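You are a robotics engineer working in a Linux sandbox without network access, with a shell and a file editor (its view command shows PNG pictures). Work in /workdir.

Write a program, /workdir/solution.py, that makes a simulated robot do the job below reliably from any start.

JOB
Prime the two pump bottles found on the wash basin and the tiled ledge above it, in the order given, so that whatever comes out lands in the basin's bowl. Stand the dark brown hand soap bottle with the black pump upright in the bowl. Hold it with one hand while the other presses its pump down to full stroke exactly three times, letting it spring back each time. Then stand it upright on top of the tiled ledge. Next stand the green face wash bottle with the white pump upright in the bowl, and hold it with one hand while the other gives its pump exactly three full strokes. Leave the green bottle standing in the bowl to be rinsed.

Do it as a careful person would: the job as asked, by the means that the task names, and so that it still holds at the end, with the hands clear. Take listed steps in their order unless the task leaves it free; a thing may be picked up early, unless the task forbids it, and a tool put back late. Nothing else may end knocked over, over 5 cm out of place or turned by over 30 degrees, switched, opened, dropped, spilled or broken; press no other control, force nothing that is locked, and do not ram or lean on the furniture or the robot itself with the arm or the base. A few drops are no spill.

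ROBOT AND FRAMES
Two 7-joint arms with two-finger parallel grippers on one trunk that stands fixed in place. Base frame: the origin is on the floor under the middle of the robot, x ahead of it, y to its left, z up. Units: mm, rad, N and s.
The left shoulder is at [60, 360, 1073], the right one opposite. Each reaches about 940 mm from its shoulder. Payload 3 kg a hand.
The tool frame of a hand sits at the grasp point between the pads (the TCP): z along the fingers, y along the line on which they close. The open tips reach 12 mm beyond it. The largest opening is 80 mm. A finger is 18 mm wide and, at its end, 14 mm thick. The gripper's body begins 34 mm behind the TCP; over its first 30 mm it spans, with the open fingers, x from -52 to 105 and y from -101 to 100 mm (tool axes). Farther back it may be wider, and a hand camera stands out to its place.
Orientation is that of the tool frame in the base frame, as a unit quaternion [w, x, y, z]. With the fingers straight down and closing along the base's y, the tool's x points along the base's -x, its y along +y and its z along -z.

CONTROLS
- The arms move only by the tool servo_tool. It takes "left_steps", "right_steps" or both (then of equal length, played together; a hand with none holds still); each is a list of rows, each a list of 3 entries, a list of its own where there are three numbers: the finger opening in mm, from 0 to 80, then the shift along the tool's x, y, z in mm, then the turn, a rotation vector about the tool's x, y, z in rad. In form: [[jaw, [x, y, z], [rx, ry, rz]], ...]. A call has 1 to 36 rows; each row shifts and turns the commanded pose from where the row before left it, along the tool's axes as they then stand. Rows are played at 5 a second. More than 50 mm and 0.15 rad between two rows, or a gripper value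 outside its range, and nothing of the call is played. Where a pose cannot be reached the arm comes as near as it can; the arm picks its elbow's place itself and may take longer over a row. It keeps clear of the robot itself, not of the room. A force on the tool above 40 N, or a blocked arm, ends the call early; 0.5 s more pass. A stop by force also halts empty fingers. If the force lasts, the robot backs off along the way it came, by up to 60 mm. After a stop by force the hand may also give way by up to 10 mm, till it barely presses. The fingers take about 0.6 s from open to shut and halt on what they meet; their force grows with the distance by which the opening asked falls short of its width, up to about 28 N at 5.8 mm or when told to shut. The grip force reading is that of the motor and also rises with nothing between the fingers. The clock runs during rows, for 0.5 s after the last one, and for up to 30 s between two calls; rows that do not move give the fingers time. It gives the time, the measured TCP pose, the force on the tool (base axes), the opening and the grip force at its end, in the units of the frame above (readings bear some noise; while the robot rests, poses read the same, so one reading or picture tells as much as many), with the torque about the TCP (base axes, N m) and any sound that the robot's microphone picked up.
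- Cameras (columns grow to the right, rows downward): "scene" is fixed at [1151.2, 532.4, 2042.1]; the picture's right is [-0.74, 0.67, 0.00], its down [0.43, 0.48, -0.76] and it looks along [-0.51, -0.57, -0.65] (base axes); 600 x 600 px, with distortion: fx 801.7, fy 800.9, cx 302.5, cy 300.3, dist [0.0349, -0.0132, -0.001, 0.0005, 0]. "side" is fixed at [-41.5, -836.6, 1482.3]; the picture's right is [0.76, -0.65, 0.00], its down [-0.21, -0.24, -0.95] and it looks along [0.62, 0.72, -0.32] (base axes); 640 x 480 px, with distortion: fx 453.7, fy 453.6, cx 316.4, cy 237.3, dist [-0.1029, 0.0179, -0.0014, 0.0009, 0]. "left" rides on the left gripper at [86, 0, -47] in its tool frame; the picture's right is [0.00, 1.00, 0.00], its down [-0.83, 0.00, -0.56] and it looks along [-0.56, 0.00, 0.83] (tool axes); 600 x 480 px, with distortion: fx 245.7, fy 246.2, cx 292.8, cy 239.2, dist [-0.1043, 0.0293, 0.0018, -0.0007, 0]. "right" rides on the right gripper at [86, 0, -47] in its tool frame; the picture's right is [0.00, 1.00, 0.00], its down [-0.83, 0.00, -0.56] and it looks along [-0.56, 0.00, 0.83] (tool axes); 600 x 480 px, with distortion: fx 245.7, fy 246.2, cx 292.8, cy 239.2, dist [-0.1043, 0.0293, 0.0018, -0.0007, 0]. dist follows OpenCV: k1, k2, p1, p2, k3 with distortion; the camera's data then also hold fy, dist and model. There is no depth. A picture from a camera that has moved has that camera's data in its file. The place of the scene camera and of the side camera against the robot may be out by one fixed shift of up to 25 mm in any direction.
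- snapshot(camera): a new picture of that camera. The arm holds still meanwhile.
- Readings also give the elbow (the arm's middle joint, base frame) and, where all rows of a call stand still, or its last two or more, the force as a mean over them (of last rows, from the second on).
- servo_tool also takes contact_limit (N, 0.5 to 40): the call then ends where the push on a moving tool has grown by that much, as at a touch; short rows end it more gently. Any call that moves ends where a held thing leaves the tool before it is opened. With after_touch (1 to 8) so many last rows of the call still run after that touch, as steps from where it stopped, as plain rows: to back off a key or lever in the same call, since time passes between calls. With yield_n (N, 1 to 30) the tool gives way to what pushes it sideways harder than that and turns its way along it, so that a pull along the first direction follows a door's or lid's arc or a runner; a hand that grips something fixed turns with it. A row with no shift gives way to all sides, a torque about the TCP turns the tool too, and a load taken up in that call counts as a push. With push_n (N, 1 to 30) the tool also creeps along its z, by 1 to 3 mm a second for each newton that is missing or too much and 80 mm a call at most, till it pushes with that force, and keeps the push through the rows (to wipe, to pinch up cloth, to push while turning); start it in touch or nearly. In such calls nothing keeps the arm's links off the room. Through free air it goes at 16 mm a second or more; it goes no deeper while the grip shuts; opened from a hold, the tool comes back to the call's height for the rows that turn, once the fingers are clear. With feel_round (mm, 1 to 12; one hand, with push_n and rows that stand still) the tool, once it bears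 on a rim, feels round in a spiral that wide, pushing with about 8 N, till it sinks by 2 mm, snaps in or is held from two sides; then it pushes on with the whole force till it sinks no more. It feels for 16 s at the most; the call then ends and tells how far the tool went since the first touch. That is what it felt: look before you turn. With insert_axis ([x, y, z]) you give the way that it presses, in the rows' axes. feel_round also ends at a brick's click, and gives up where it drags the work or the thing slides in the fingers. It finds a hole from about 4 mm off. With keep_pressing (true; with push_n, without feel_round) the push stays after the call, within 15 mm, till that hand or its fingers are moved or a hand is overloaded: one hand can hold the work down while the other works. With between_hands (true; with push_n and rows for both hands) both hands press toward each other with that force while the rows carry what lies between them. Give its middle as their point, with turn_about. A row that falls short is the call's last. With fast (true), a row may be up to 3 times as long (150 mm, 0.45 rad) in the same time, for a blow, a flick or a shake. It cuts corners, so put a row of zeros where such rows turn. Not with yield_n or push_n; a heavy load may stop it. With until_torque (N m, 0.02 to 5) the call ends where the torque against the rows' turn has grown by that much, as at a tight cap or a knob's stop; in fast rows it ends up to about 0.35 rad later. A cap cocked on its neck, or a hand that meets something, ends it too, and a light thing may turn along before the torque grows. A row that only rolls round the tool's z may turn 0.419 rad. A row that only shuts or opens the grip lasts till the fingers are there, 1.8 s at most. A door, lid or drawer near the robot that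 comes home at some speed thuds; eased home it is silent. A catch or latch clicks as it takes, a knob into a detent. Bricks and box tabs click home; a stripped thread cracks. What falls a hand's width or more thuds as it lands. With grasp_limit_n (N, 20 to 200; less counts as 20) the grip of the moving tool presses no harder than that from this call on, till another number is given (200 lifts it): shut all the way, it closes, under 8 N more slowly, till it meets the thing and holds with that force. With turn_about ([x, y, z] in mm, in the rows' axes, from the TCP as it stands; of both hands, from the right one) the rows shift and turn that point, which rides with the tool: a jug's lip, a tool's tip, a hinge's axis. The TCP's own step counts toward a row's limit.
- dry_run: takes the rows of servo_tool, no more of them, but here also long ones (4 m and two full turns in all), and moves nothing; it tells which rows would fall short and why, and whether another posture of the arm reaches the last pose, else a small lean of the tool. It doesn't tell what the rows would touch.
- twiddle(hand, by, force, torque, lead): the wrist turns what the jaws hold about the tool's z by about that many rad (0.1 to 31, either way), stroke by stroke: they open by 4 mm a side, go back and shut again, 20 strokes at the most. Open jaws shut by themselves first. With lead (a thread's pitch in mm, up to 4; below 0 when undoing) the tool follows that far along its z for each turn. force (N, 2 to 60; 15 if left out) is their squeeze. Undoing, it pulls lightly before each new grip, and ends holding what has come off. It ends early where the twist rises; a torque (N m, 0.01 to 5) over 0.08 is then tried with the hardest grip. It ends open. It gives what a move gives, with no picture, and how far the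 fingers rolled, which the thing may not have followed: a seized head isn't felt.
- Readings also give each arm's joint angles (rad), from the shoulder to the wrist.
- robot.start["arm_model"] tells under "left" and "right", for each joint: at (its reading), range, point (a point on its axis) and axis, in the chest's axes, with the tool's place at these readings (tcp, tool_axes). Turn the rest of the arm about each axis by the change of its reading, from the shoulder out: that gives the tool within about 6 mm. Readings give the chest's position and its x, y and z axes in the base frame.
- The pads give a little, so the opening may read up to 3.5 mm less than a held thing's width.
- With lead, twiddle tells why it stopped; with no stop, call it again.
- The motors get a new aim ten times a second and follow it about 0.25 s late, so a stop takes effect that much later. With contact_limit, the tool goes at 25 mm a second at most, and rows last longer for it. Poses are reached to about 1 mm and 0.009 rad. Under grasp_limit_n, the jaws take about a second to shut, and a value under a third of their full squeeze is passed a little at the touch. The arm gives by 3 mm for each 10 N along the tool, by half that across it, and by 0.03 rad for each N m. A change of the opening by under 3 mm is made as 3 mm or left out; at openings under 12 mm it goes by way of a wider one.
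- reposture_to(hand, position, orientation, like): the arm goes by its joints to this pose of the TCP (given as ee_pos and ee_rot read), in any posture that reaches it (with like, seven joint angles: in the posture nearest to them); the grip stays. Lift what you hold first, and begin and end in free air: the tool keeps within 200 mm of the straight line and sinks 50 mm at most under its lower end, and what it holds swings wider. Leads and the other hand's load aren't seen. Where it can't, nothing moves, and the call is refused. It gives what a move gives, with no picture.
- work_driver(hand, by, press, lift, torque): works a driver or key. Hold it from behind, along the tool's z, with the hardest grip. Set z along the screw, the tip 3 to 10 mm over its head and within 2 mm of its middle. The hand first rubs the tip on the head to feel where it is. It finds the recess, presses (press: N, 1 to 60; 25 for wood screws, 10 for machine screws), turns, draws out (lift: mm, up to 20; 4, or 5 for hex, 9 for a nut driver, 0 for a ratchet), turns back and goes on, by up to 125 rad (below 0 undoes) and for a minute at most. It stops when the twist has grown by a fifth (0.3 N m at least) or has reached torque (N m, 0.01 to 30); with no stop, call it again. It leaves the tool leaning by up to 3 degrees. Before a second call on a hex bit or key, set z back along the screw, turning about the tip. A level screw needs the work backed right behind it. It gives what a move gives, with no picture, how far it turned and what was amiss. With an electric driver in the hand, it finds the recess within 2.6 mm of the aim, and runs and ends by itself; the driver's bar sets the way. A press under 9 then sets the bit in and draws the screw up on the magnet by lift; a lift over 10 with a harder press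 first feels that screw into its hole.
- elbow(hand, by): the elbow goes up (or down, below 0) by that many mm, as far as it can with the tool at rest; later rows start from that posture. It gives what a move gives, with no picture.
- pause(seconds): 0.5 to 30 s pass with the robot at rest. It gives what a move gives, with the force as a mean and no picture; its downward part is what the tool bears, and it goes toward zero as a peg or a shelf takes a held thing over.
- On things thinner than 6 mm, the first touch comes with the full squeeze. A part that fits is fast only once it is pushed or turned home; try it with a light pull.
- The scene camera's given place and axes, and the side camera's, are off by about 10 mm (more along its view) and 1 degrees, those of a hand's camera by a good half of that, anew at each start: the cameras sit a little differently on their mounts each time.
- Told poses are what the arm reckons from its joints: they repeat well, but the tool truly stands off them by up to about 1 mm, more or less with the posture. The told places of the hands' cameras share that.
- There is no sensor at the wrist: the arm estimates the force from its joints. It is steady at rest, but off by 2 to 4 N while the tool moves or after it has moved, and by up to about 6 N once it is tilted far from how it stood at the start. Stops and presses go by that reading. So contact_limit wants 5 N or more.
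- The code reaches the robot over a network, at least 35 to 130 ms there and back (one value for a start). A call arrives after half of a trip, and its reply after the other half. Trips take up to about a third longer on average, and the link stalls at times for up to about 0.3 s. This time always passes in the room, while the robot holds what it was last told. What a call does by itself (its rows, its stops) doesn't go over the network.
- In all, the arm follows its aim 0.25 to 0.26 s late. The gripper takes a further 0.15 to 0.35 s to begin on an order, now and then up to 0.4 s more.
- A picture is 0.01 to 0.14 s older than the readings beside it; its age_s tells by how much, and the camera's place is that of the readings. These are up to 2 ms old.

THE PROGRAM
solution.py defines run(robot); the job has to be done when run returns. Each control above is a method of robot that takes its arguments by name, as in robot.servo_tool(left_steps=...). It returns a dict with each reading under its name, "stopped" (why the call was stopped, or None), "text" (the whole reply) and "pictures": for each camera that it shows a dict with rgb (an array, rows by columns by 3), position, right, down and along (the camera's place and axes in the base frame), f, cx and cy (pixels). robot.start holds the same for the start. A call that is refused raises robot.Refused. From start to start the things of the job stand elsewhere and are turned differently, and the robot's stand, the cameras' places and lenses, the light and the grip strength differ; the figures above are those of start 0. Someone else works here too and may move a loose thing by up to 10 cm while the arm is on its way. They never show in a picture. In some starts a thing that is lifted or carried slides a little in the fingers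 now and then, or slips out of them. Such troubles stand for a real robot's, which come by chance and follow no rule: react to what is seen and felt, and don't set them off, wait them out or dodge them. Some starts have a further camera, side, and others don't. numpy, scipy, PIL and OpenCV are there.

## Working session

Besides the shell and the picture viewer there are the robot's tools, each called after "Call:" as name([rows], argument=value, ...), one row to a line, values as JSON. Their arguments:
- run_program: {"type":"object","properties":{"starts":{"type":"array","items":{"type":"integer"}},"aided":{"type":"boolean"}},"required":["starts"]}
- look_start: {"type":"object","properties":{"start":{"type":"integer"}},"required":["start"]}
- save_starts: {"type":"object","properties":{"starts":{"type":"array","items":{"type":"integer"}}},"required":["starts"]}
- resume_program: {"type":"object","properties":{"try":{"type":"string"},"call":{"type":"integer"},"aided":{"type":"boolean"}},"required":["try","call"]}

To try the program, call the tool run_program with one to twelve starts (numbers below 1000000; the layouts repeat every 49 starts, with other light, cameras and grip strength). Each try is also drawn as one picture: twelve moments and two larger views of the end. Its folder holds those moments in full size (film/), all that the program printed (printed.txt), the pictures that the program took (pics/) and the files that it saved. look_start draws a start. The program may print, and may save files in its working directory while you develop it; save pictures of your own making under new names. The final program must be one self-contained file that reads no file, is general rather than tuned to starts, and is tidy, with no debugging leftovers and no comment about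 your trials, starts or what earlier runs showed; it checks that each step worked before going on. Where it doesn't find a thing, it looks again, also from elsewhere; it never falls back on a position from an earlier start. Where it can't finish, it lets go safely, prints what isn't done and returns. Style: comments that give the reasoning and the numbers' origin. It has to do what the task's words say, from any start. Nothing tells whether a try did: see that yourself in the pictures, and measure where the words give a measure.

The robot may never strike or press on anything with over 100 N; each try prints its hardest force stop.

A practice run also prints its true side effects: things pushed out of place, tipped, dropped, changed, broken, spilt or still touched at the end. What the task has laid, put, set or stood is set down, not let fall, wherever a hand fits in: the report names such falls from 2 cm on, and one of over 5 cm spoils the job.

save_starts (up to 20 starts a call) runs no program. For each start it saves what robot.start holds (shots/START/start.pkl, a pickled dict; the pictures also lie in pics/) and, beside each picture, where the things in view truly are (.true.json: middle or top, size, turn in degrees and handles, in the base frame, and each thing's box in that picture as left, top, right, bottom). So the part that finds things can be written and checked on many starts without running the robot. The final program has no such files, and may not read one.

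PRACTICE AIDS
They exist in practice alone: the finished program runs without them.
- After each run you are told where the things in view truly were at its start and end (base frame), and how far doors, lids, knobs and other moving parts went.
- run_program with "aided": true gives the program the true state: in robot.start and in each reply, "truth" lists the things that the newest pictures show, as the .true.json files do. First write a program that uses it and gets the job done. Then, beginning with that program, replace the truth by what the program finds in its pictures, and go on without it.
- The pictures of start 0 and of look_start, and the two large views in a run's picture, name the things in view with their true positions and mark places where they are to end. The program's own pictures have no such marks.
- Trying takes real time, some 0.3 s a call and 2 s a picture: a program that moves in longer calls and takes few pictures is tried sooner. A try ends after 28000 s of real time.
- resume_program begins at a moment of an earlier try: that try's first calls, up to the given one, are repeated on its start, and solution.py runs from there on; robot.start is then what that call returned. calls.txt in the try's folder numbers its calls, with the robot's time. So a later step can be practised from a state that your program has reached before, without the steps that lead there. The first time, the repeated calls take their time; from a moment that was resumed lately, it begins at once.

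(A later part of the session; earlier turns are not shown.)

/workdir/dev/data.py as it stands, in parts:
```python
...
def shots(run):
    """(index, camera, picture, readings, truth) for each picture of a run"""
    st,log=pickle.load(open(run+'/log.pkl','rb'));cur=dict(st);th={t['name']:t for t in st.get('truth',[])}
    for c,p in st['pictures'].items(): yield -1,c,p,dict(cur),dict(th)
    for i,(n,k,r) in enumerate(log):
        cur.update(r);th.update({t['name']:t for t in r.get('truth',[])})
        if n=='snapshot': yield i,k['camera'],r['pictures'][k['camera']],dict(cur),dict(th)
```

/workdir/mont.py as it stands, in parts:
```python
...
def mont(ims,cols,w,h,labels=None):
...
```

```bash
cd /workdir && cat src/5_a_room.py src/6_job.py
```

```text
# ------------------------------------------------- cameras, and finding the room

class View:
    """One picture, its camera, and how the arms stood when it was taken."""

    def __init__(self, camera, picture, arms):
        self.camera = camera
        self.robot = np.concatenate([robot_balls(hand, arms.joints(hand), arms.opening(hand))[0] for hand in HANDS])
        self.own_marks = placed(arms.tool(camera), pad_marks(arms.opening(camera))) if camera in HANDS else MARKS[:0]
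        u, _, vt = np.linalg.svd(np.c_[picture["right"], picture["down"], picture["along"]])
        self.told = self.pose = pose(u @ vt, picture["position"])
        self.focal = np.array([picture["f"], picture.get("fy", picture["f"])])
        self.centre = np.array([picture["cx"], picture["cy"]])
        self.dist = np.array(picture.get("dist", np.zeros(5)), float)
        # Most of a bathroom is white, so its brighter pixels set the white balance.
        rgb = cv2.GaussianBlur(picture["rgb"].astype("f4"), (0, 0), 0.7)
        some = rgb[::4, ::4].reshape(-1, 3)
        self.rgb = rgb / np.median(some[some.sum(1) >= np.median(some.sum(1))], 0)
        self.grey = self.rgb.mean(2)
        self.size = np.array(self.grey.shape[::-1])

    def correct(self, error):
        """error is the camera's shift (mm) and turn (rad) on its mount, in its own axes."""
        self.pose = self.told @ pose(Rotation.from_rotvec(error[3:]).as_matrix(), error[:3])

    def pixels(self, points):
        """Where points fall in the picture; those behind the camera fall far outside."""
        P = (points - self.pose[:3, 3]) @ self.pose[:3, :3]
        depth = np.maximum(P[..., 2], 0.3 * norm(P, axis=-1))
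        x, y, (k1, k2, p1, p2, k3) = P[..., 0] / depth, P[..., 1] / depth, self.dist
        r = np.minimum(x * x + y * y, 4)
        gain = 1 + r * (k1 + r * (k2 + r * k3)) + 1e3 * (P[..., 2] < 0)
        bent = np.stack([x * gain + 2 * p1 * x * y + p2 * (r + 2 * x * x),
                         y * gain + 2 * p2 * x * y + p1 * (r + 2 * y * y)], -1)
        return bent * self.focal + self.centre

    def shows(self, pixels):
        return np.all((pixels > 1) & (pixels < self.size - 2), -1)

    def sample(self, image, pixels):
        """The image's values at the pixels, and nan outside the picture."""
        values = map_coordinates(image, np.moveaxis(pixels[..., ::-1], -1, 0), order=1)
        return np.where(self.shows(pixels), values, np.nan)


def edge(start, end, dark_side, count):
    """Marks along a straight edge: rows of place, direction, and the way to its darker side."""
    return np.stack(np.broadcast_arrays(np.linspace(start, end, count), unit(np.subtract(end, start)), dark_side), 1)


DRAIN_MARKS = np.stack([ring(31, 764, 12) + (*DRAIN, 0), np.cross(UP, ring(1, 0, 12)), -ring(1, 0, 12)], 1)
# Edges that stand out against what lies behind them, in the room frame.
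MARKS = np.concatenate([
    DRAIN_MARKS,
    edge((-199, -270, 871), (-199, 270, 871), (-1, 0, 0), 16),      # the basin's front and sides
    edge((-170, 300, 872), (250, 300, 872), (0, 1, 0), 13),
    edge((-170, -300.8, 872), (250, -300.8, 872), (0, -1, 0), 13),
    edge((-260, 489, 863), (200, 489, 863), (0, -1, 0), 8),         # the counter's end and front
    edge((-282, 500, 846), (-282, 800, 846), (-1, 0, 0), 6),
    edge((454, -240, 1270), (454, 290, 1270), (0, 0, 1), 14)])      # the mirror frame's lower edge
# How far the cameras may be off: the task's figures, with the fixed cameras' 25 mm shift added in.
HAND_CAMERA_ERROR = np.array([3, 3, 6, 0.007, 0.007, 0.007])
FIXED_CAMERA_ERROR = np.array([18, 18, 25, 0.015, 0.015, 0.015])


def pad_marks(jaw):
    """The seams between the dark pads and the white fingers, in the tool frame."""
    y = jaw / 2
    pad = np.concatenate([edge((9.1, y + 8.9, -4), (9.1, y + 8.9, 7), (0, -1, 0), 4),
                          edge((6, y + 7.9, -4.9), (-6, y + 7.9, -4.9), (0, -1, 0), 4)])
    return np.r_[pad, pad * (1, -1, 1)]


def placed(T, marks):
    return marks @ T[:3, :3].T + np.outer((1, 0, 0), T[:3, 3])


def contrast(view, poses, marks, width=16):
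    """For the marks at each pose, by how much they are darker on their dark side; no one mark counts much."""
    light, dark = (view.sample(view.grey, view.pixels(apply(poses, marks[:, 0] + mm * marks[:, 2]))) for mm in (-width, width))
    return np.nansum(np.clip(light - dark, -0.2, 0.35), -1)


def rough_room(views):
    """Try every place within reach as the drain, then every turn of the room about the best ones."""
    x, y = combos(np.arange(150, 900, 10), np.arange(-750, 751, 10))
    drains, to_middle = np.c_[x, y, 0 * x], pose(p=(*-DRAIN, 0))
    best = np.argsort(-sum(contrast(view, pose(p=drains) @ to_middle, DRAIN_MARKS) for view in views))[:400]
    which, turn = combos(best, rad(np.arange(-90, 91, 3)))
    rooms = pose(rot(2, turn), drains[which]) @ to_middle
    return rooms[np.argmax(sum(contrast(view, rooms, MARKS) for view in views))]


def rough_shift(views, room):
    """The shift of the views' camera on its mount that best fits the pads or, without any, the room."""
    on_hand = views[0].camera in HANDS
    step, width = (1.0, 1.2) if on_hand else (7.0, 10)
    shifts = step * np.stack(combos(np.arange(-12, 13), np.arange(-12, 13), np.arange(-18, 19, 2)), 1)
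    return shifts[np.argmax(sum(
        contrast(view, pose(p=(view.pose[:3, 3] - apply(view.told, shifts))),
                 view.own_marks if on_hand else placed(room, MARKS), width) for view in views) - norm(shifts, axis=1) / step / 40)]


def match_marks(view, marks, reach):
    """Look across each mark, up to reach pixels, for the sharpest step from light to dark.

    Returns the pixels found, nan where there is none, and the edges' normals in the picture.
    """
    place, along, dark = (view.pixels(marks[:, 0] + offset) for offset in (0, marks[:, 1], marks[:, 2]))
    along = unit(along - place + 1e-9)
    normal = along[:, ::-1] * (1, -1)
    normal *= np.sign(((dark - place) * normal).sum(1, keepdims=True))
    steps = np.arange(-reach - 1, reach + 1.1, 0.2)
    profile = sum(view.sample(view.grey, (place + side * along)[:, None] + steps[:, None] * normal[:, None])
                  for side in (-1.5, 0, 1.5)) / 3
    steps = steps[5:-5]
    drop = np.nan_to_num(profile[:, :-10] - profile[:, 10:]) * (1 - 0.3 * (steps / reach) ** 2)
    step = np.where(drop.max(1) > 0.05, steps[drop.argmax(1)], np.nan)
    return place + step[:, None] * normal, normal


def fit_room(views, room):
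    """Fit the room's pose and every camera's error to the marks, narrowing the search round by round.

    The pads tie a hand's camera to its tool; the room's known heights then give the camera's tilt.
    Returns the room, the errors by camera, and for each view which of its marks agree.
    """
    cameras = sorted({view.camera for view in views})
    scale = np.array([HAND_CAMERA_ERROR if camera in HANDS else FIXED_CAMERA_ERROR for camera in cameras])

    def unpack(x):
        errors = dict(zip(cameras, x[3:].reshape(-1, 6) * scale))
        for view in views:
            view.correct(errors[view.camera])
        at = room @ pose(rot(2, x[2] / 30), (10 * x[0], 10 * x[1], 0))
        return at, errors, [np.r_[placed(at, MARKS), view.own_marks] for view in views]

    def misses(x):
        return [((view.pixels(marks[:, 0]) - seen) * normal).sum(1)
                for view, marks, (seen, normal) in zip(views, unpack(x)[2], matches)]

    def residuals(x):
        """Marks that caught another edge count less and less (Cauchy's loss); the errors are held near 0."""
        miss, soft = np.nan_to_num(np.concatenate(misses(x))), 0.3 * reach
        return np.r_[np.sign(miss) * soft * np.sqrt(np.log1p((miss / soft) ** 2)), x[3:]]

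    x = np.zeros(3 + scale.size)
    unpack(x)
    for i, camera in enumerate(cameras):
        x[3 + 6 * i:6 + 6 * i] = rough_shift([view for view in views if view.camera == camera], room) / scale[i, :3]
    for reach in (9, 6, 4, 2.5, 2.5):
        matches = [match_marks(view, marks, reach) for view, marks in zip(views, unpack(x)[2])]
        x = least_squares(residuals, x, max_nfev=12).x
    fit_room.last = misses(x), matches  # DEV
    return *unpack(x)[:2], [np.abs(miss) < 1.2 for miss in misses(x)]

# ------------------------------------------------------------------ the job

class Job:
    STROKES = 3
    ROUNDS = 9          # moves and mishaps allowed until a bottle is where it should be
    FULL_PUSH = 29.0    # N; a pump takes 25 N at most, and the arm stops itself at 40 N
    GIVE = 0.4          # mm by which the arm gives for each N along the tool

    def __init__(self, robot):
        self.arms = Arms(robot)
        self.eyes = Eyes(self.arms)
        self.bottles = the_bottles()
        self.plan = None
        self.way_out = {hand: [] for hand in HANDS}     # poses that lead back to free air
        self.strokes = {bottle.name: 0 for bottle in self.bottles}

    def others(self, bottle):
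        return [other for other in self.bottles if other is not bottle]

    # Going there and back.

    def withdraw(self, hand):
        way, self.way_out[hand] = self.way_out[hand], []
        if way:
            self.arms.glide(hand, way)

    def travel(self, hand, way, obstacles, then=()):
        """Go through free air, checking after every two legs that the rest, and what follows then, still fits."""
        for i in range(0, len(way), 2):
            self.arms.glide(hand, way[i:i + 2], step=TRAVEL_STEP)
            rest = way[i + 2:] + list(then)
            if rest and not self.plan.arm_fits(hand, rest, obstacles):
                raise Setback(f"the {hand} arm strays from the posture that was foreseen")

    def park(self, hand):
        self.withdraw(hand)
        obstacles = self.plan.around(hand, self.bottles)
        for _ in range(4):
            if np.abs(self.arms.joints(hand) - PARKED).max() < 0.35:
                return
            way = self.plan.homeward(hand, obstacles)
            print('  home', hand, self.arms.joints(hand), way is not None)  # DEV
            if way is not None:
                self.travel(hand, way, obstacles)
                self.eyes.peek(hand)  # DEV
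        if norm(self.arms.tool(hand)[:3, 3] - tool_pose(hand, PARKED)[:3, 3]) > 50:
            raise Setback(f"the {hand} arm finds no way back")

    def go_to_stage(self, hand, visit, bottle, then=()):
        self.arms.jaw[hand] = float(visit.jaw)
        self.travel(hand, list(visit.way[:-2]), self.plan.around(hand, self.others(bottle)), [*visit.way[-2:], *then])
        print('  stage', hand, 'off %.2f' % np.abs(self.arms.joints(hand) - visit.track[sum(Planner.TRAVEL)]).max(), 'merit %.0f' % visit.merit)  # DEV
        self.eyes.peek(hand, 'scene')  # DEV

    def take_hold(self, hand, visit, bottle, width, then=()):
        """Bring the open hand round the bottle, looking on the way, and shut it."""
        arms, planned, target = self.arms, bottle.pose, visit.way[-1]
        self.go_to_stage(hand, visit, bottle, then)
        self.way_out[hand] = [visit.way[-3]]
        for short in (STAND_OFF, 28):
            arms.glide(hand, [backed(target, short)])
            if not self.eyes.look(bottle, hand):
                raise Setback(f"the {bottle.name} bottle isn't where it was")
            shift = bottle.pose[:3, 3] - planned[:3, 3]
            if norm(shift) > 10 or abs(wrap(heading(bottle.pose) - heading(planned))) > rad(15):
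                raise Setback(f"the {bottle.name} bottle isn't where it was")
            target = shifted(visit.way[-1], shift)
            self.way_out[hand] = [backed(target, STAND_OFF), visit.way[-3]]
        arms.glide(hand, [target], step=8)
        arms.set_jaw(hand, 0)
        print('  grip', hand, visit.jaw, arms.opening(hand), arms.readings[hand + '_grasp_force'], arms.readings[hand + '_wrist_force'])  # DEV
        if not width - 5 < arms.opening(hand) < width + 4:
            arms.set_jaw(hand, visit.jaw)
            raise Setback(f"the fingers missed the {bottle.name} bottle")
        return shift

    # Carrying.

    def set_down(self, hand, end):
        arms = self.arms
        arms.glide(hand, [shifted(end, HOVER * UP)], step=8)
        stopped = arms.try_glide(hand, [shifted(end, -8 * UP)], step=2, contact_limit=6)
        print('  down', stopped and stopped[:30], arms.tool(hand)[:3, 3] - end[:3, 3], arms.readings[hand + '_wrist_force'], arms.opening(hand))  # DEV
        if not stopped:
            raise Setback("the bottle met no ground")

    def move(self, bottle, transfer):
        arms, hand = self.arms, transfer.hand
        shift = self.take_hold(hand, transfer.visit, bottle, transfer.width, transfer.carry + transfer.away)
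        lift, via, over, end = transfer.carry
        arms.glide(hand, [shifted(lift, shift)], step=8)
        print('  lifted', arms.opening(hand), arms.readings[hand + '_wrist_force'])  # DEV
        self.eyes.peek(hand)  # DEV
        arms.glide(hand, [via, over], step=16)
        print('  over', arms.opening(hand), arms.readings[hand + '_wrist_force'])  # DEV
        self.eyes.peek(hand, 'scene')  # DEV
        self.set_down(hand, end)
        bottle.pose = end @ inv(transfer.tool)
        arms.set_jaw(hand, transfer.visit.jaw)
        self.way_out[hand] = transfer.away[1:]
        arms.glide(hand, [backed(arms.tool(hand), STAND_OFF)], step=12)
        seen = self.eyes.look(bottle, hand)
        print('  placed', (inv(end @ inv(transfer.tool)) @ bottle.pose)[:3, 3], '%.0f' % np.degrees(heading(inv(end @ inv(transfer.tool)) @ bottle.pose)))  # DEV
        if not seen:
            raise Setback(f"the {bottle.name} bottle isn't where it was put")

    def bring(self, bottle, places, merits):
        """Stand the bottle at one of the places or, failing that, where it is easier to take."""
        others = self.others(bottle)
        transfer = self.plan.transfer(bottle, places, merits - merits.max(), others)
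        if transfer is None:
            print('  SPARE')  # DEV
            transfer = self.plan.transfer(bottle, *self.plan.spare_places(bottle, others), others)
        if transfer is None:
            raise Setback(f"no way was found to take the {bottle.name} bottle")
        print('-- move', bottle.name, transfer.hand, 'm%.0f' % transfer.merit, DESC(self.plan.room, transfer.visit.way[-1]), DESC(self.plan.room, transfer.carry[-1]), self.arms.readings['t'])  # DEV
        self.move(bottle, transfer)

    # Pumping.

    def stroke(self, hand, bottom, bottle):
        """Press the pump to its stop, which the tool should meet at the pose bottom, and let it up."""
        arms, free = self.arms, self.arms.lift_force(hand)
        try:
            arms.try_glide(hand, [shifted(bottom, -6 * UP)], step=3)
            for _ in range(8):
                push, height = arms.lift_force(hand) - free, arms.tool(hand)[2, 3] - bottom[2, 3]
                print('    push %.1f %.1f' % (push, height), end='')  # DEV
                if push > self.FULL_PUSH or height < -5:
                    break
                arms.try_glide(hand, [shifted(arms.tool(hand), -self.GIVE * (self.FULL_PUSH + 3 - push) * UP)], step=2)
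            print()  # DEV
        finally:
            arms.try_glide(hand, [shifted(bottom, (Bottle.STROKE + 8 + self.GIVE * self.FULL_PUSH) * UP)], step=4)
        return push > self.FULL_PUSH and abs(height) < 5

    def prime(self, bottle, priming):
        arms, holder, presser = self.arms, priming.hand, OTHER[priming.hand]
        print('-- prime', holder, 'm%.0f' % priming.merit, DESC(self.plan.room, priming.hold.way[-1]), DESC(self.plan.room, priming.press.way[-1]), self.arms.readings['t'])  # DEV
        shift = self.take_hold(holder, priming.hold, bottle, 2 * bottle.collar[2])
        try:
            stage, above, bottom = priming.press.way[-3:]
            bottom = shifted(bottom, shift)
            self.go_to_stage(presser, priming.press, bottle)
            self.way_out[presser] = [above, stage]
            arms.glide(presser, [above])
            arms.glide(presser, [shifted(bottom, (Bottle.STROKE + 8) * UP)], step=8)
            while self.strokes[bottle.name] < self.STROKES:
                if not self.stroke(presser, bottom, bottle):
                    raise Setback("the pump wasn't felt to reach its stop")
                self.strokes[bottle.name] += 1
            self.eyes.peek(holder, presser)  # DEV
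        finally:
            self.park(presser)
            arms.set_jaw(holder, priming.hold.jaw)

    # The steps.

    def stands_in_bowl(self, bottle):
        u, v, z = apply(inv(self.plan.room), bottle.pose[:3, 3])
        return abs(z - BOWL_Z) < 10 and abs(u) < 65 and abs(v) < 115

    def stands_on_ledge(self, bottle):
        u, _, z = apply(inv(self.plan.room), bottle.pose[:3, 3])
        return abs(z - LEDGE_Z) < 10 and u > WALL_U + 35

    def work_until(self, done, step, bottle):
        for _ in range(self.ROUNDS):
            try:
                for hand in HANDS:
                    self.park(hand)
                if done(bottle):
                    return
                step(bottle)
            except Setback as setback:
                print(f"Trying again: {setback}")
                self.eyes.look(bottle, 'scene')  # DEV
        raise GiveUp(f"too many setbacks with the {bottle.name} bottle")

    def towards_primed(self, bottle):
        others = self.others(bottle)
        primings = self.plan.primings(bottle, bottle.pose, others) if self.stands_in_bowl(bottle) else []
        if primings:
            self.prime(bottle, primings[0])
        else:
            self.bring(bottle, *self.plan.bowl_places(bottle, others))

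    def towards_ledge(self, bottle):
        self.bring(bottle, *self.plan.ledge_places(self.others(bottle)))

    def primed(self, bottle):
        return self.strokes[bottle.name] == self.STROKES

    def do(self):
        soap, wash = self.bottles
        self.plan = Planner(self.eyes.find_room(), self.arms.joints, np.random.default_rng(0))
        for bottle in self.bottles:
            self.eyes.place(bottle)
        self.work_until(self.primed, self.towards_primed, soap)
        self.work_until(self.stands_on_ledge, self.towards_ledge, soap)
        self.work_until(self.primed, self.towards_primed, wash)


def run(robot):
    job = Job(robot)
    try:
        job.do()
    except GiveUp as reason:
        print("Not finished:", reason)
```

```bash
cd /workdir && for f in build.py dev/common.py dev/data.py dev/devhook.py dev/stub.py dev/v1.py dev/mkset.py dev/ov.py dev/fake.py dev/log.py truth.py mont.py; do echo "=== $f"; cat $f; done
```

```text
=== build.py
"""python3 build.py final|dev|stub"""
import sys,glob,re
mode=sys.argv[1];parts=sorted(glob.glob('/workdir/src/[1-9]_*.py'))
if mode=='stub': parts=[p for p in parts if '/5_' not in p];parts.insert(-1,'/workdir/dev/stub.py')
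text='\n'.join(open(p).read().rstrip('\n')+'\n' for p in parts)
if mode=='final': text=''.join(l for l in text.splitlines(True) if '# DEV' not in l)
else: text+=open('/workdir/dev/devhook.py').read()
text=re.sub(r'\n{2,}(# -{10})',r'\n\n\n\1',text)
compile(text,'solution.py','exec');open('/workdir/solution.py','w').write(text);print(mode,text.count('\n'),'lines')
=== dev/common.py
import sys,glob,time,pickle,os;sys.path[:0]=['/workdir','/workdir/dev']
exec(''.join(open(f).read() for f in sorted(glob.glob('/workdir/src/[1-9]_*.py'))))
from truth import truth,start
np.set_printoptions(precision=2,suppress=True,linewidth=220)
def true_poses(th):
    b=th['wash basin bowl'];room=pose(rot(2,rad(b['yaw']-180)),b['top'][:2]+[0]);out=[]
    for n,a in(('hand soap',-152),('face wash',-90)):
        t=th[n+' bottle'];out.append(pose(rot(2,rad(t['yaw']+a)),t['centre'][:2]+[t['foot_top_z'][0]]))
    return room,out
def desc(room,T):
    T=inv(room)@T;z=T[:3,2];return '(%4.0f,%4.0f,%4.0f b%4.0f t%2.0f %s)'%(*T[:3,3],np.degrees(np.arctan2(z[1],z[0])),np.degrees(np.arcsin(-z[2])),'top' if T[2,0]>0 else 'und')
=== dev/data.py
import pickle,glob,numpy as np
def shots(run):
    """(index, camera, picture, readings, truth) for each picture of a run"""
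    st,log=pickle.load(open(run+'/log.pkl','rb'));cur=dict(st);th={t['name']:t for t in st.get('truth',[])}
    for c,p in st['pictures'].items(): yield -1,c,p,dict(cur),dict(th)
    for i,(n,k,r) in enumerate(log):
        cur.update(r);th.update({t['name']:t for t in r.get('truth',[])})
        if n=='snapshot': yield i,k['camera'],r['pictures'][k['camera']],dict(cur),dict(th)
=== dev/devhook.py

import pickle as _pickle, time as _time, traceback as _tb
np.set_printoptions(precision=1, suppress=True, linewidth=200)
_LOG = []
def DESC(room,T):
    T=inv(room)@T;z=T[:3,2];return '(%.0f,%.0f,%.0f b%.0f t%.0f %s)'%(*T[:3,3],np.degrees(np.arctan2(z[1],z[0])),np.degrees(np.arcsin(-np.clip(z[2],-1,1))),'top' if T[2,0]>0 else 'und')
_call0, _run0 = Arms.call, run
def _call(self, name, **k):
    q0 = {h: self.joints(h) for h in HANDS}
    try:
        r = _call0(self, name, **k)
    except Setback as e:
        print('  REFUSED', len(_LOG), str(e)[:200]); raise
    _LOG.append((name, k, dict(r)))
    return r
Arms.call = _call
def run(robot):
    try: _run0(robot)
    except Exception: _tb.print_exc(); print(_tb.format_exc()[-900:])
    finally:
        print('calls', len(_LOG), 'cpu %.0f' % _time.process_time())
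        _pickle.dump((robot.start, _LOG), open('log.pkl', 'wb'))
=== dev/stub.py

class Eyes:
    def __init__(self, arms):
        self.arms=arms;self.th={}
        self.read(arms.readings)
    def read(self,r):
        for t in r.get('truth',[]): self.th[t['name']]=t
    def find_room(self):
        b=self.th['wash basin bowl'];self.room=pose(rot(2,rad(b['yaw']-180)),b['top'][:2]+[0]);return self.room
    def place(self,bottle):
        t=self.th[bottle.name+' bottle'];a=-152 if bottle.name=='hand soap' else -90
        if t['tilt']>2: print('  truth',t)
        if t['tilt']>20: raise GiveUp('fallen')
        bottle.pose=pose(rot(2,rad(t['yaw']+a)),t['centre'][:2]+[t['foot_top_z'][0]])
    def look(self,bottle,camera):
        self.arms.picture(camera);self.read(self.arms.readings);self.place(bottle);return True
    def peek(self,*cams):
        for c in cams:
            self.arms.picture(c);old=dict(self.th);self.read(self.arms.readings)
            for n in('hand soap bottle','face wash bottle'):
                t=self.th[n]
                if norm(np.subtract(t['centre'],old[n]['centre']))>3 or t['tilt']>3: print('   ',c,n[:9],t['centre'],t['yaw'],t['tilt'])
=== dev/v1.py
exec(open('/workdir/dev/common.py').read())
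from data import shots
class St(Arms):
    def __init__(s,st): s.readings=st
def mk(c,p,st): v=View(c,p,St(st));v.st=St(st);return v
def err(room,true): D=inv(true)@room;return np.r_[apply(D,(240,-150,0))[:2]-(240,-150),np.degrees(heading(D))]
def first_views(run):
    V=[];seen=set()
    for i,c,p,st,th in shots(run):
        if i<0: V.append(mk(c,p,st));true=true_poses(th)[0]
        elif c in HANDS and c not in seen and np.abs(st[c+'_joint angles']-PARKED).max()<.45 and st[c+'_opening']>78: V.append(mk(c,p,st));seen.add(c)
    return V,true
def start_views(s):
    st=start(s);return [mk(c,p,st) for c,p in st['pictures'].items()],true_poses(truth(s))[0]
K=np.array([1,1,1,57.3,57.3,57.3])
if __name__=='__main__':
  for name,items in(('runs',sorted(glob.glob('runs/013*'))),('shots',range(52))):
    E=[];C=[]
    for s in items:
        V,true=first_views(s) if name=='runs' else start_views(s)
        r,errs,ok=fit_room(V,true@pose(rot(2,.015),(8,-8,0)));E.append(err(r,true));C+=[errs[h]*K for h in HANDS]
        if '-v' in sys.argv or norm(E[-1][:2])>5: print(s,E[-1],[(v.camera[:2],int(o[:len(MARKS)].sum()),int(o[len(MARKS):].sum())) for v,o in zip(V,ok)],flush=True)
    print(name,np.mean(E,0),np.std(E,0),np.mean(C,0),np.std(C,0))
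=== dev/mkset.py
"""cache: per run, camera errors and the room"""
exec(open('/workdir/dev/v1.py').read().split("if __name__")[0])
out={};E=[]
for run in sorted(glob.glob('runs/013*')+glob.glob('runs/012*')):
    V,true=first_views(run);r,errs,ok=fit_room(V,rough_room([v for v in V[:4] if v.camera in HANDS]));out[run]=(r,errs);print(run,len(V),err(r,true),[(v.camera[:2],int(o[:len(MARKS)].sum()),int(o[len(MARKS):].sum())) for v,o in zip(V,ok)])
pickle.dump(out,open('dev/cams.pkl','wb'))
=== dev/ov.py
exec(open('/workdir/dev/v1.py').read().split("if __name__")[0])
from mont import mont
C=pickle.load(open('dev/cams.pkl','rb'));B=the_bottles();ims=[[],[]]
# side orthoviews: plane through the axis, square to the line of sight
for run in sorted(glob.glob('runs/013*'))[:8]:
    for i,c,p,st,th in shots(run):
        if c not in HANDS or st[c+'_opening']<50: continue
        v=mk(c,p,st);v.correct(C[run][1][c])
        for k,T in enumerate(true_poses(th)[1]):
            d=apply(inv(T),v.pose[:3,3]);r=norm(d[:2])
            if 130<r<260 and 60<d[2]<150 and v.shows(v.pixels(apply(T,(0,0,90)))):
                s=np.array([-d[1],d[0],0])/r;a,z=np.meshgrid(np.arange(-60,60,.33),np.arange(180,-10,-.33));P=a[...,None]*s+z[...,None]*UP
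                px=v.pixels(apply(T,P)).astype('f4');im=cv2.remap(p['rgb'][...,::-1].copy(),px[...,0],px[...,1],cv2.INTER_CUBIC)
                for zz in range(0,180,10): im[int((180-zz)/.33)-1,::6]=(0,0,255) if zz%50==0 else (255,128,0)
                for aa in range(-50,60,10): im[::6,int((aa+60)/.33)]=(0,0,255) if aa==0 else (255,128,0)
                cv2.putText(im,'az%d r%d z%d'%(np.degrees(np.arctan2(d[1],d[0])),r,d[2]),(4,20),0,.6,(0,0,255),2);ims[k].append((np.arctan2(d[1],d[0]),im))
ims=[[x[1] for x in sorted(l,key=lambda x:x[0])] for l in ims];print([len(l) for l in ims])
cv2.imwrite('view/a.png',mont([l[i] for l in ims for i in np.linspace(0,len(l)-1,5).astype(int)],5,364,576))
=== dev/fake.py
"""kinematic stand-in for the robot: python3 dev/fake.py [-v] [-r] starts..."""
import sys,io,contextlib,time,os;sys.path[:0]=['/workdir','/workdir/dev']
import glob
parts=[p for p in sorted(glob.glob('/workdir/src/[1-9]_*.py')) if '/5_' not in p];parts.insert(-1,'/workdir/dev/stub.py')
for p in parts: exec(compile(open(p).read(),p,'exec'))
exec(open('/workdir/dev/devhook.py').read().split('_call0')[0])
from truth import truth,start
NAMES=(('hand soap',-152),('face wash',-90))
class Fake:
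    class Refused(Exception): pass
    def __init__(s,n,rand=False):
        s.th=truth(n%49);st=start(n%49);s.rng=np.random.default_rng(n);s.t=0;s.calls=0
        b=s.th['wash basin bowl'];s.room=pose(rot(2,rad(b['yaw']-180)),b['top'][:2]+[0]);s.B=the_bottles()
        for b,(nm,a) in zip(s.B,NAMES):
            t=s.th[nm+' bottle'];b.pose=pose(rot(2,rad(t['yaw']+a)),t['centre'][:2]+[t['foot_top_z'][0]]);b.n=0;b.down=False
        if rand:
            U=s.rng.uniform
            s.B[0].pose=s.room@pose(rot(2,U(-4,4)),(U(195,255),U(-255,-50) if U()<.85 else U(80,190),DECK_Z));s.B[1].pose=s.room@pose(rot(2,U(-4,4)),(U(317,420),U(-230,240),LEDGE_Z))
        s.q={h:np.array(st[h+'_joint angles']) for h in HANDS};s.cmd={h:tool_pose(h,s.q[h]) for h in HANDS};s.open={h:80. for h in HANDS};s.held={h:None for h in HANDS};s.F={h:0 for h in HANDS}
        s.worst=(99,);s.start=s.reply()
    def reply(s,stopped=None):
        r=dict(t=round(s.t,1),stopped=stopped,pictures={})
        for h in HANDS:
            T=tool_pose(h,s.q[h]);x,y,z,w=Rotation.from_matrix(T[:3,:3]).as_quat()
            r.update({h+'_ee_pos':T[:3,3]+s.rng.normal(0,.3,3),h+'_ee_rot':[w,x,y,z],h+'_joint angles':s.q[h],h+'_opening':round(s.open[h],1),h+'_grasp_force':30*(s.held[h] is not None),h+'_wrist_force':np.array([0,0,s.F[h]])+s.rng.normal(0,.7,3)})
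        r['truth']=[s.th['wash basin bowl']]
        for b,(nm,a) in zip(s.B,NAMES):
            r['truth']+=[dict(name=nm+' bottle',centre=list(b.pose[:3,3]),yaw=np.degrees(heading(b.pose))-a,tilt=0,foot_top_z=[b.pose[2,3]]),dict(name=nm+' pump',now=11*b.down)]
        return r
    def snapshot(s,camera): r=s.reply();r['pictures'][camera]=None;return r
    def pause(s,seconds): s.t+=seconds;return s.reply()
    def ground(s,p):
        u,v,z=apply(inv(s.room),p);return LEDGE_Z if u>290 else DECK_Z if u>160 else BOWL_Z
    def servo_tool(s,contact_limit=None,**k):
        s.calls+=1;(key,rows),=k.items();h=key[:-6];s.t+=.7;stop=None;track=[];drift=s.rng.normal(0,.03)
        assert 1<=len(rows)<=36
        for j,d,r in rows:
            assert norm(d)<=50 and norm(r)<=.15 and 0<=j<=80
            s.t+=.2;s.cmd[h]=s.cmd[h]@pose(Rotation.from_rotvec(r).as_matrix(),d);T=s.cmd[h];s.F[h]=0
            if s.held[h] and j>s.open[h]+3: b=s.held[h][0];s.held[h]=None;b.pose=pose(rot(2,heading(b.pose)),(*b.pose[:2,3],s.ground(b.pose[:3,3])))
            if not s.held[h]:
                for b in s.B:
                    p=apply(inv(b.pose),apply(T,(0,0,3)))
                    if j==0 and s.open[h]>30 and norm(p[:2])<8 and 60<p[2]<140: s.held[h]=(b,inv(T)@b.pose);s.open[h]=2*b.collar[2] if p[2]>110 else 2*b.half_axes[1]
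                if not s.held[h]: s.open[h]=j
            if s.held[h]:
                b,g=s.held[h];foot=(T@g)[:3,3];pen=s.ground(foot)-foot[2]
                if pen>0 and pen<60:
                    T=shifted(T,pen*UP);s.F[h]=pen/.2
                b.pose=T@g
            elif s.open[h]<5:
                for b in s.B:
                    low=moved(T,hand_balls(0)[-16:]);low=low[np.argmin(low[:,2]-low[:,3])];p=apply(inv(b.pose),low[:3]-low[3]*UP)
                    if norm(p[:2])<16 and p[2]<b.top:
                        pen=b.top-11-p[2];s.F[h]=max(pen/.3,min((b.top-p[2])/.3,15));T=shifted(T,s.F[h]*.3*UP)
                        if pen>4.5 and not b.down: b.down=True;b.n+=1
                    elif norm(p[:2])<16: b.down=False
            Tm=MIRROR@T@MIRROR if h=='left' else T;q=s.q[h][None]
            q0=q
            for G in between(frames('right',q)[:,8],Tm[None],2)+[Tm[None]]:
                X,J=jacobian(q);q=q+least_change(J,np.c_[(G[:,:3,3]-X[:,:3,3])/300,turn_between(X,G)])
            n=np.linalg.svd(J[0].T)[2][-1];q=q+n*np.sign(n[0])*drift*norm(q-q0)*(3 if abs(q[0,1])<.25 else .7)
            if joint_room(q)[0]<-.0 : stop='joint end';print('  JOINT END',q);s.cmd[h]=tool_pose(h,s.q[h]);break
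            s.q[h]=q[0];track.append(q[0])
            if contact_limit and s.F[h]>contact_limit or s.F[h]>40: stop='the force on the tool changed';s.cmd[h]=T;s.F[h]=0;break
        if track:
            ob=Obstacles(s.room);Q=np.array(track);g=ob.whole_gap(h,Q,s.open[h]).min()
            for b in s.B:
                if not any(x and x[0] is b for x in s.held.values()): g=min(g,Obstacles(pose(p=(5000,0,0)),moved(b.pose,b.balls)).whole_gap(h,Q,s.open[h]).min())
            g=min(g,ball_gap(robot_balls(h,Q,s.open[h])[:,:-16],robot_balls(OTHER[h],s.q[OTHER[h]],s.open[OTHER[h]])[0]).min())
            s.worst=min(s.worst,(round(float(g),1),s.calls))
        return s.reply(stop)
if __name__=='__main__':
  for n in [int(a) for a in sys.argv[1:] if a[0]!='-']:
    f=Fake(n,'-r' in sys.argv);t=time.time();out=io.StringIO()
    with contextlib.redirect_stdout(sys.stdout if '-v' in sys.argv else out): run(f)
    o=out.getvalue();ok=[b.n for b in f.B]==[3,3] and f.B[0].pose[2,3]==LEDGE_Z and f.B[1].pose[2,3]==BOWL_Z
    print(n,'OK' if ok else 'FAIL','t%.0f cpu%.0f calls%d'%(f.t,time.time()-t,f.calls),'gap',f.worst,' '.join(__import__('re').findall(r' m(-?\d+) ',o)),'off',max(__import__('re').findall(r'off (\S+)',o)+['0']),[l.strip()[:70] for l in o.splitlines() if l[:3] in('Try','Not') or 'SPARE' in l or 'END' in l],flush=True)
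=== dev/log.py
import pickle,sys,numpy as np
np.set_printoptions(precision=2,suppress=True,linewidth=200)
st,log=pickle.load(open(sys.argv[1]+'/log.pkl','rb'))
a,b=(int(sys.argv[2]),int(sys.argv[3])) if len(sys.argv)>3 else (0,len(log))
for i,(n,k,r) in list(enumerate(log,1))[a-1 if a else 0:b]:
    if n=='snapshot': print(i,n,k['camera'],r.get('t'));continue
    h=k.get('hand') or ('left' if 'left_steps' in k else 'right')
    print(i,n[:5],h[0],r['t'],len(k.get(h+'_steps',[])),r[h+'_ee_pos'],'F',r[h+'_wrist_force'],'o',r[h+'_opening'],(np.array(k['like']),np.array(r[h+'_joint angles'])) if 'like' in k and len(sys.argv)>4 else '',r['stopped'] or '')
=== truth.py
import json,pickle,glob,os,numpy as np
def truth(s):
    th={}
    for f in glob.glob(f'/workdir/shots/{s}/pics/*.true.json'):
        for t in json.load(open(f))['things']: th[t['name']]=t
    return th
def room(th):
    b=th['wash basin bowl'];a=np.radians(b['yaw']-180)
    R=np.array([[np.cos(a),-np.sin(a),0],[np.sin(a),np.cos(a),0],[0,0,1]]);o=np.array([b['top'][0],b['top'][1],0.])
    return R,o,b['yaw']-180
def start(s): return pickle.load(open(f'/workdir/shots/{s}/start.pkl','rb'))
=== mont.py
import sys,cv2,numpy as np
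def mont(ims,cols,w,h,labels=None):
    rows=(len(ims)+cols-1)//cols
    M=np.zeros((rows*h,cols*w,3),np.uint8)
    for i,im in enumerate(ims):
        s=min(w/im.shape[1],h/im.shape[0])
        r=cv2.resize(im,None,fx=s,fy=s,interpolation=cv2.INTER_AREA if s<1 else cv2.INTER_CUBIC)[:h,:w]
        if labels: cv2.putText(r,str(labels[i]),(4,16),0,0.55,(0,0,255),2)
        M[i//cols*h:i//cols*h+r.shape[0],i%cols*w:i%cols*w+r.shape[1]]=r
    return M
if __name__=='__main__':
    out,cols,w,h=sys.argv[1],int(sys.argv[2]),int(sys.argv[3]),int(sys.argv[4])
    fs=sys.argv[5:]
    cv2.imwrite(out,mont([cv2.imread(f) for f in fs],cols,w,h,[f.replace('shots/','').replace('/pics/','/')[-24:-4] for f in fs]))
```

```bash
cd /workdir && export OMP_NUM_THREADS=1 && cat > dev/showrun.py <<'E'
import sys,cv2;sys.path[:0]=['/workdir','/workdir/dev']
from data import shots
from mont import mont
S=list(shots(sys.argv[1]));a,b=int(sys.argv[2]),int(sys.argv[3]);print(len(S))
S=S[a:b];cols=int(sys.argv[4]) if len(sys.argv)>4 else 4;w=1600//cols
cv2.imwrite('view/a.png',mont([p['rgb'][...,::-1].copy() for i,c,p,st,th in S],cols,w,w*4//5,['%d %s'%(i,c) for i,c,*_ in S]))
E
python3 dev/showrun.py runs/013_start105 0 16
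```

```text
53
```

View /workdir/view/a.png

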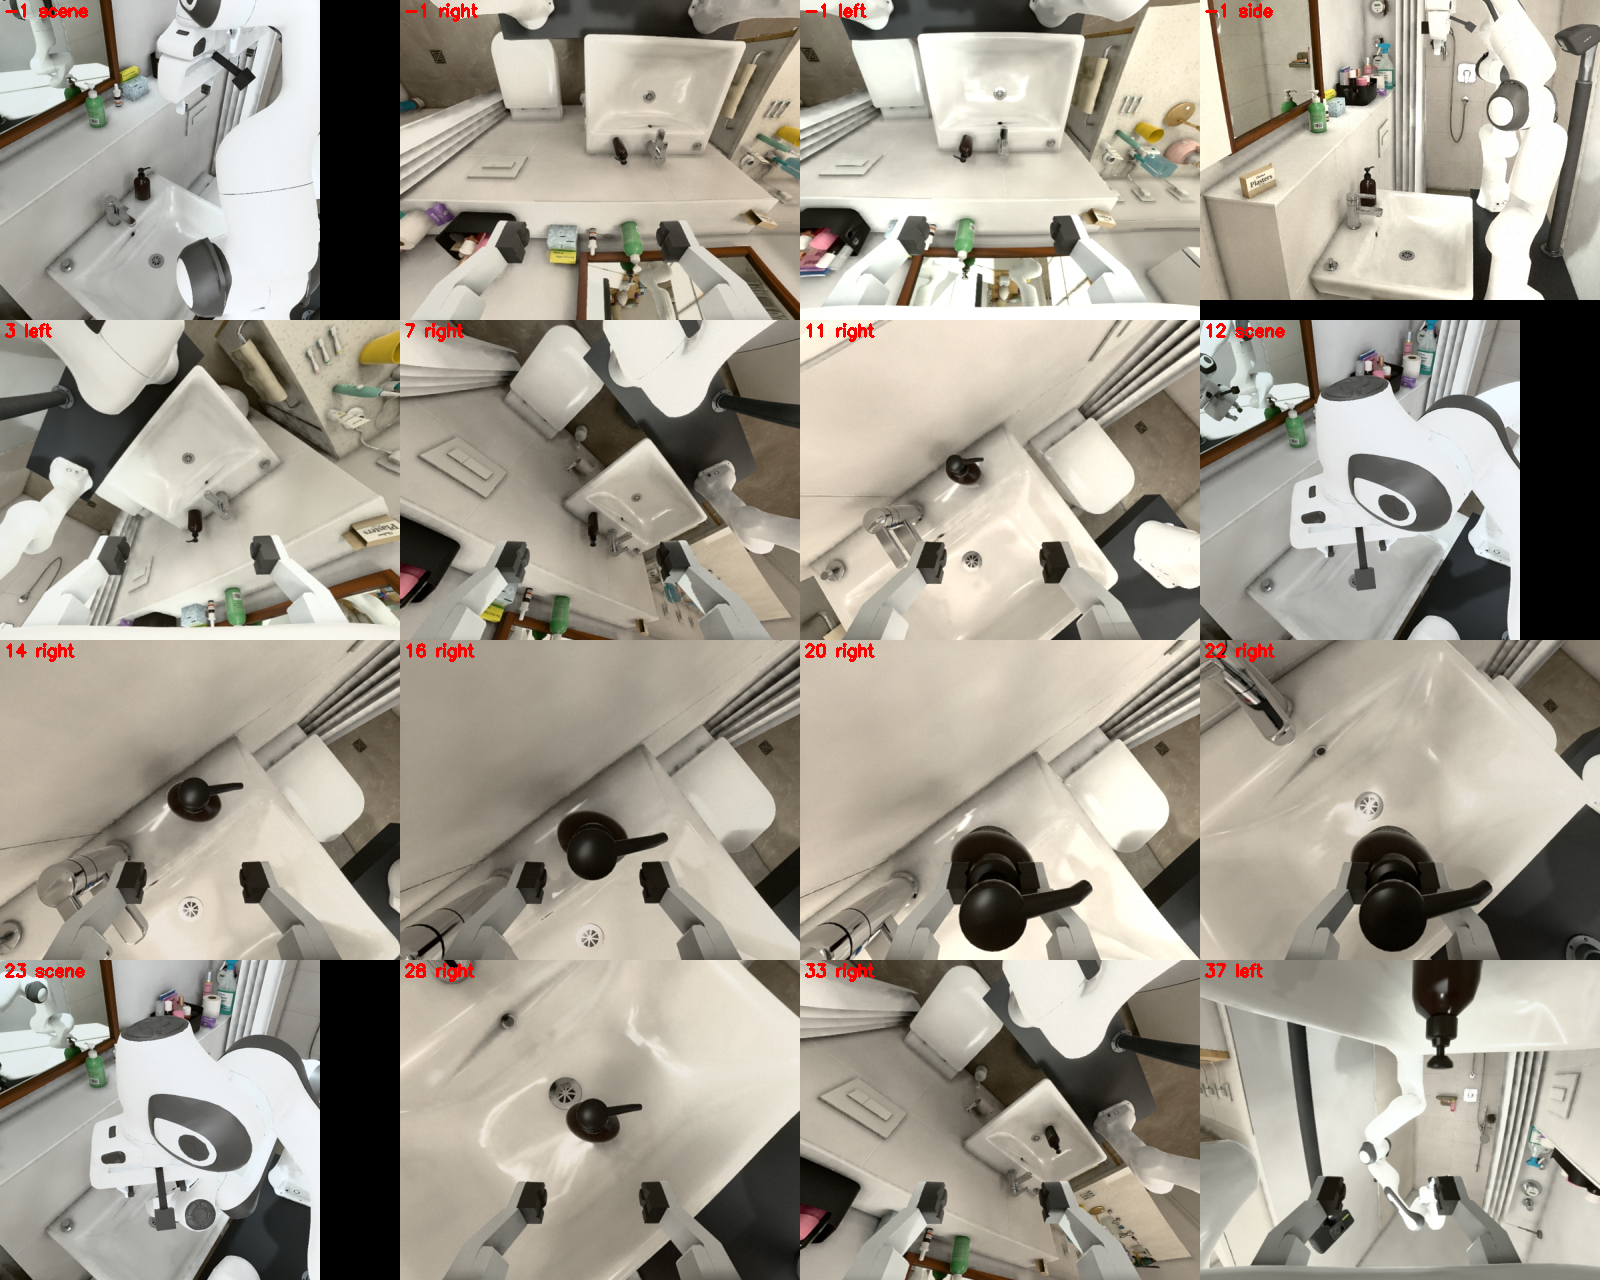

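```bash
cd /workdir && export OMP_NUM_THREADS=1 && python3 dev/showrun.py runs/013_start105 33 53
```

```text
53
```

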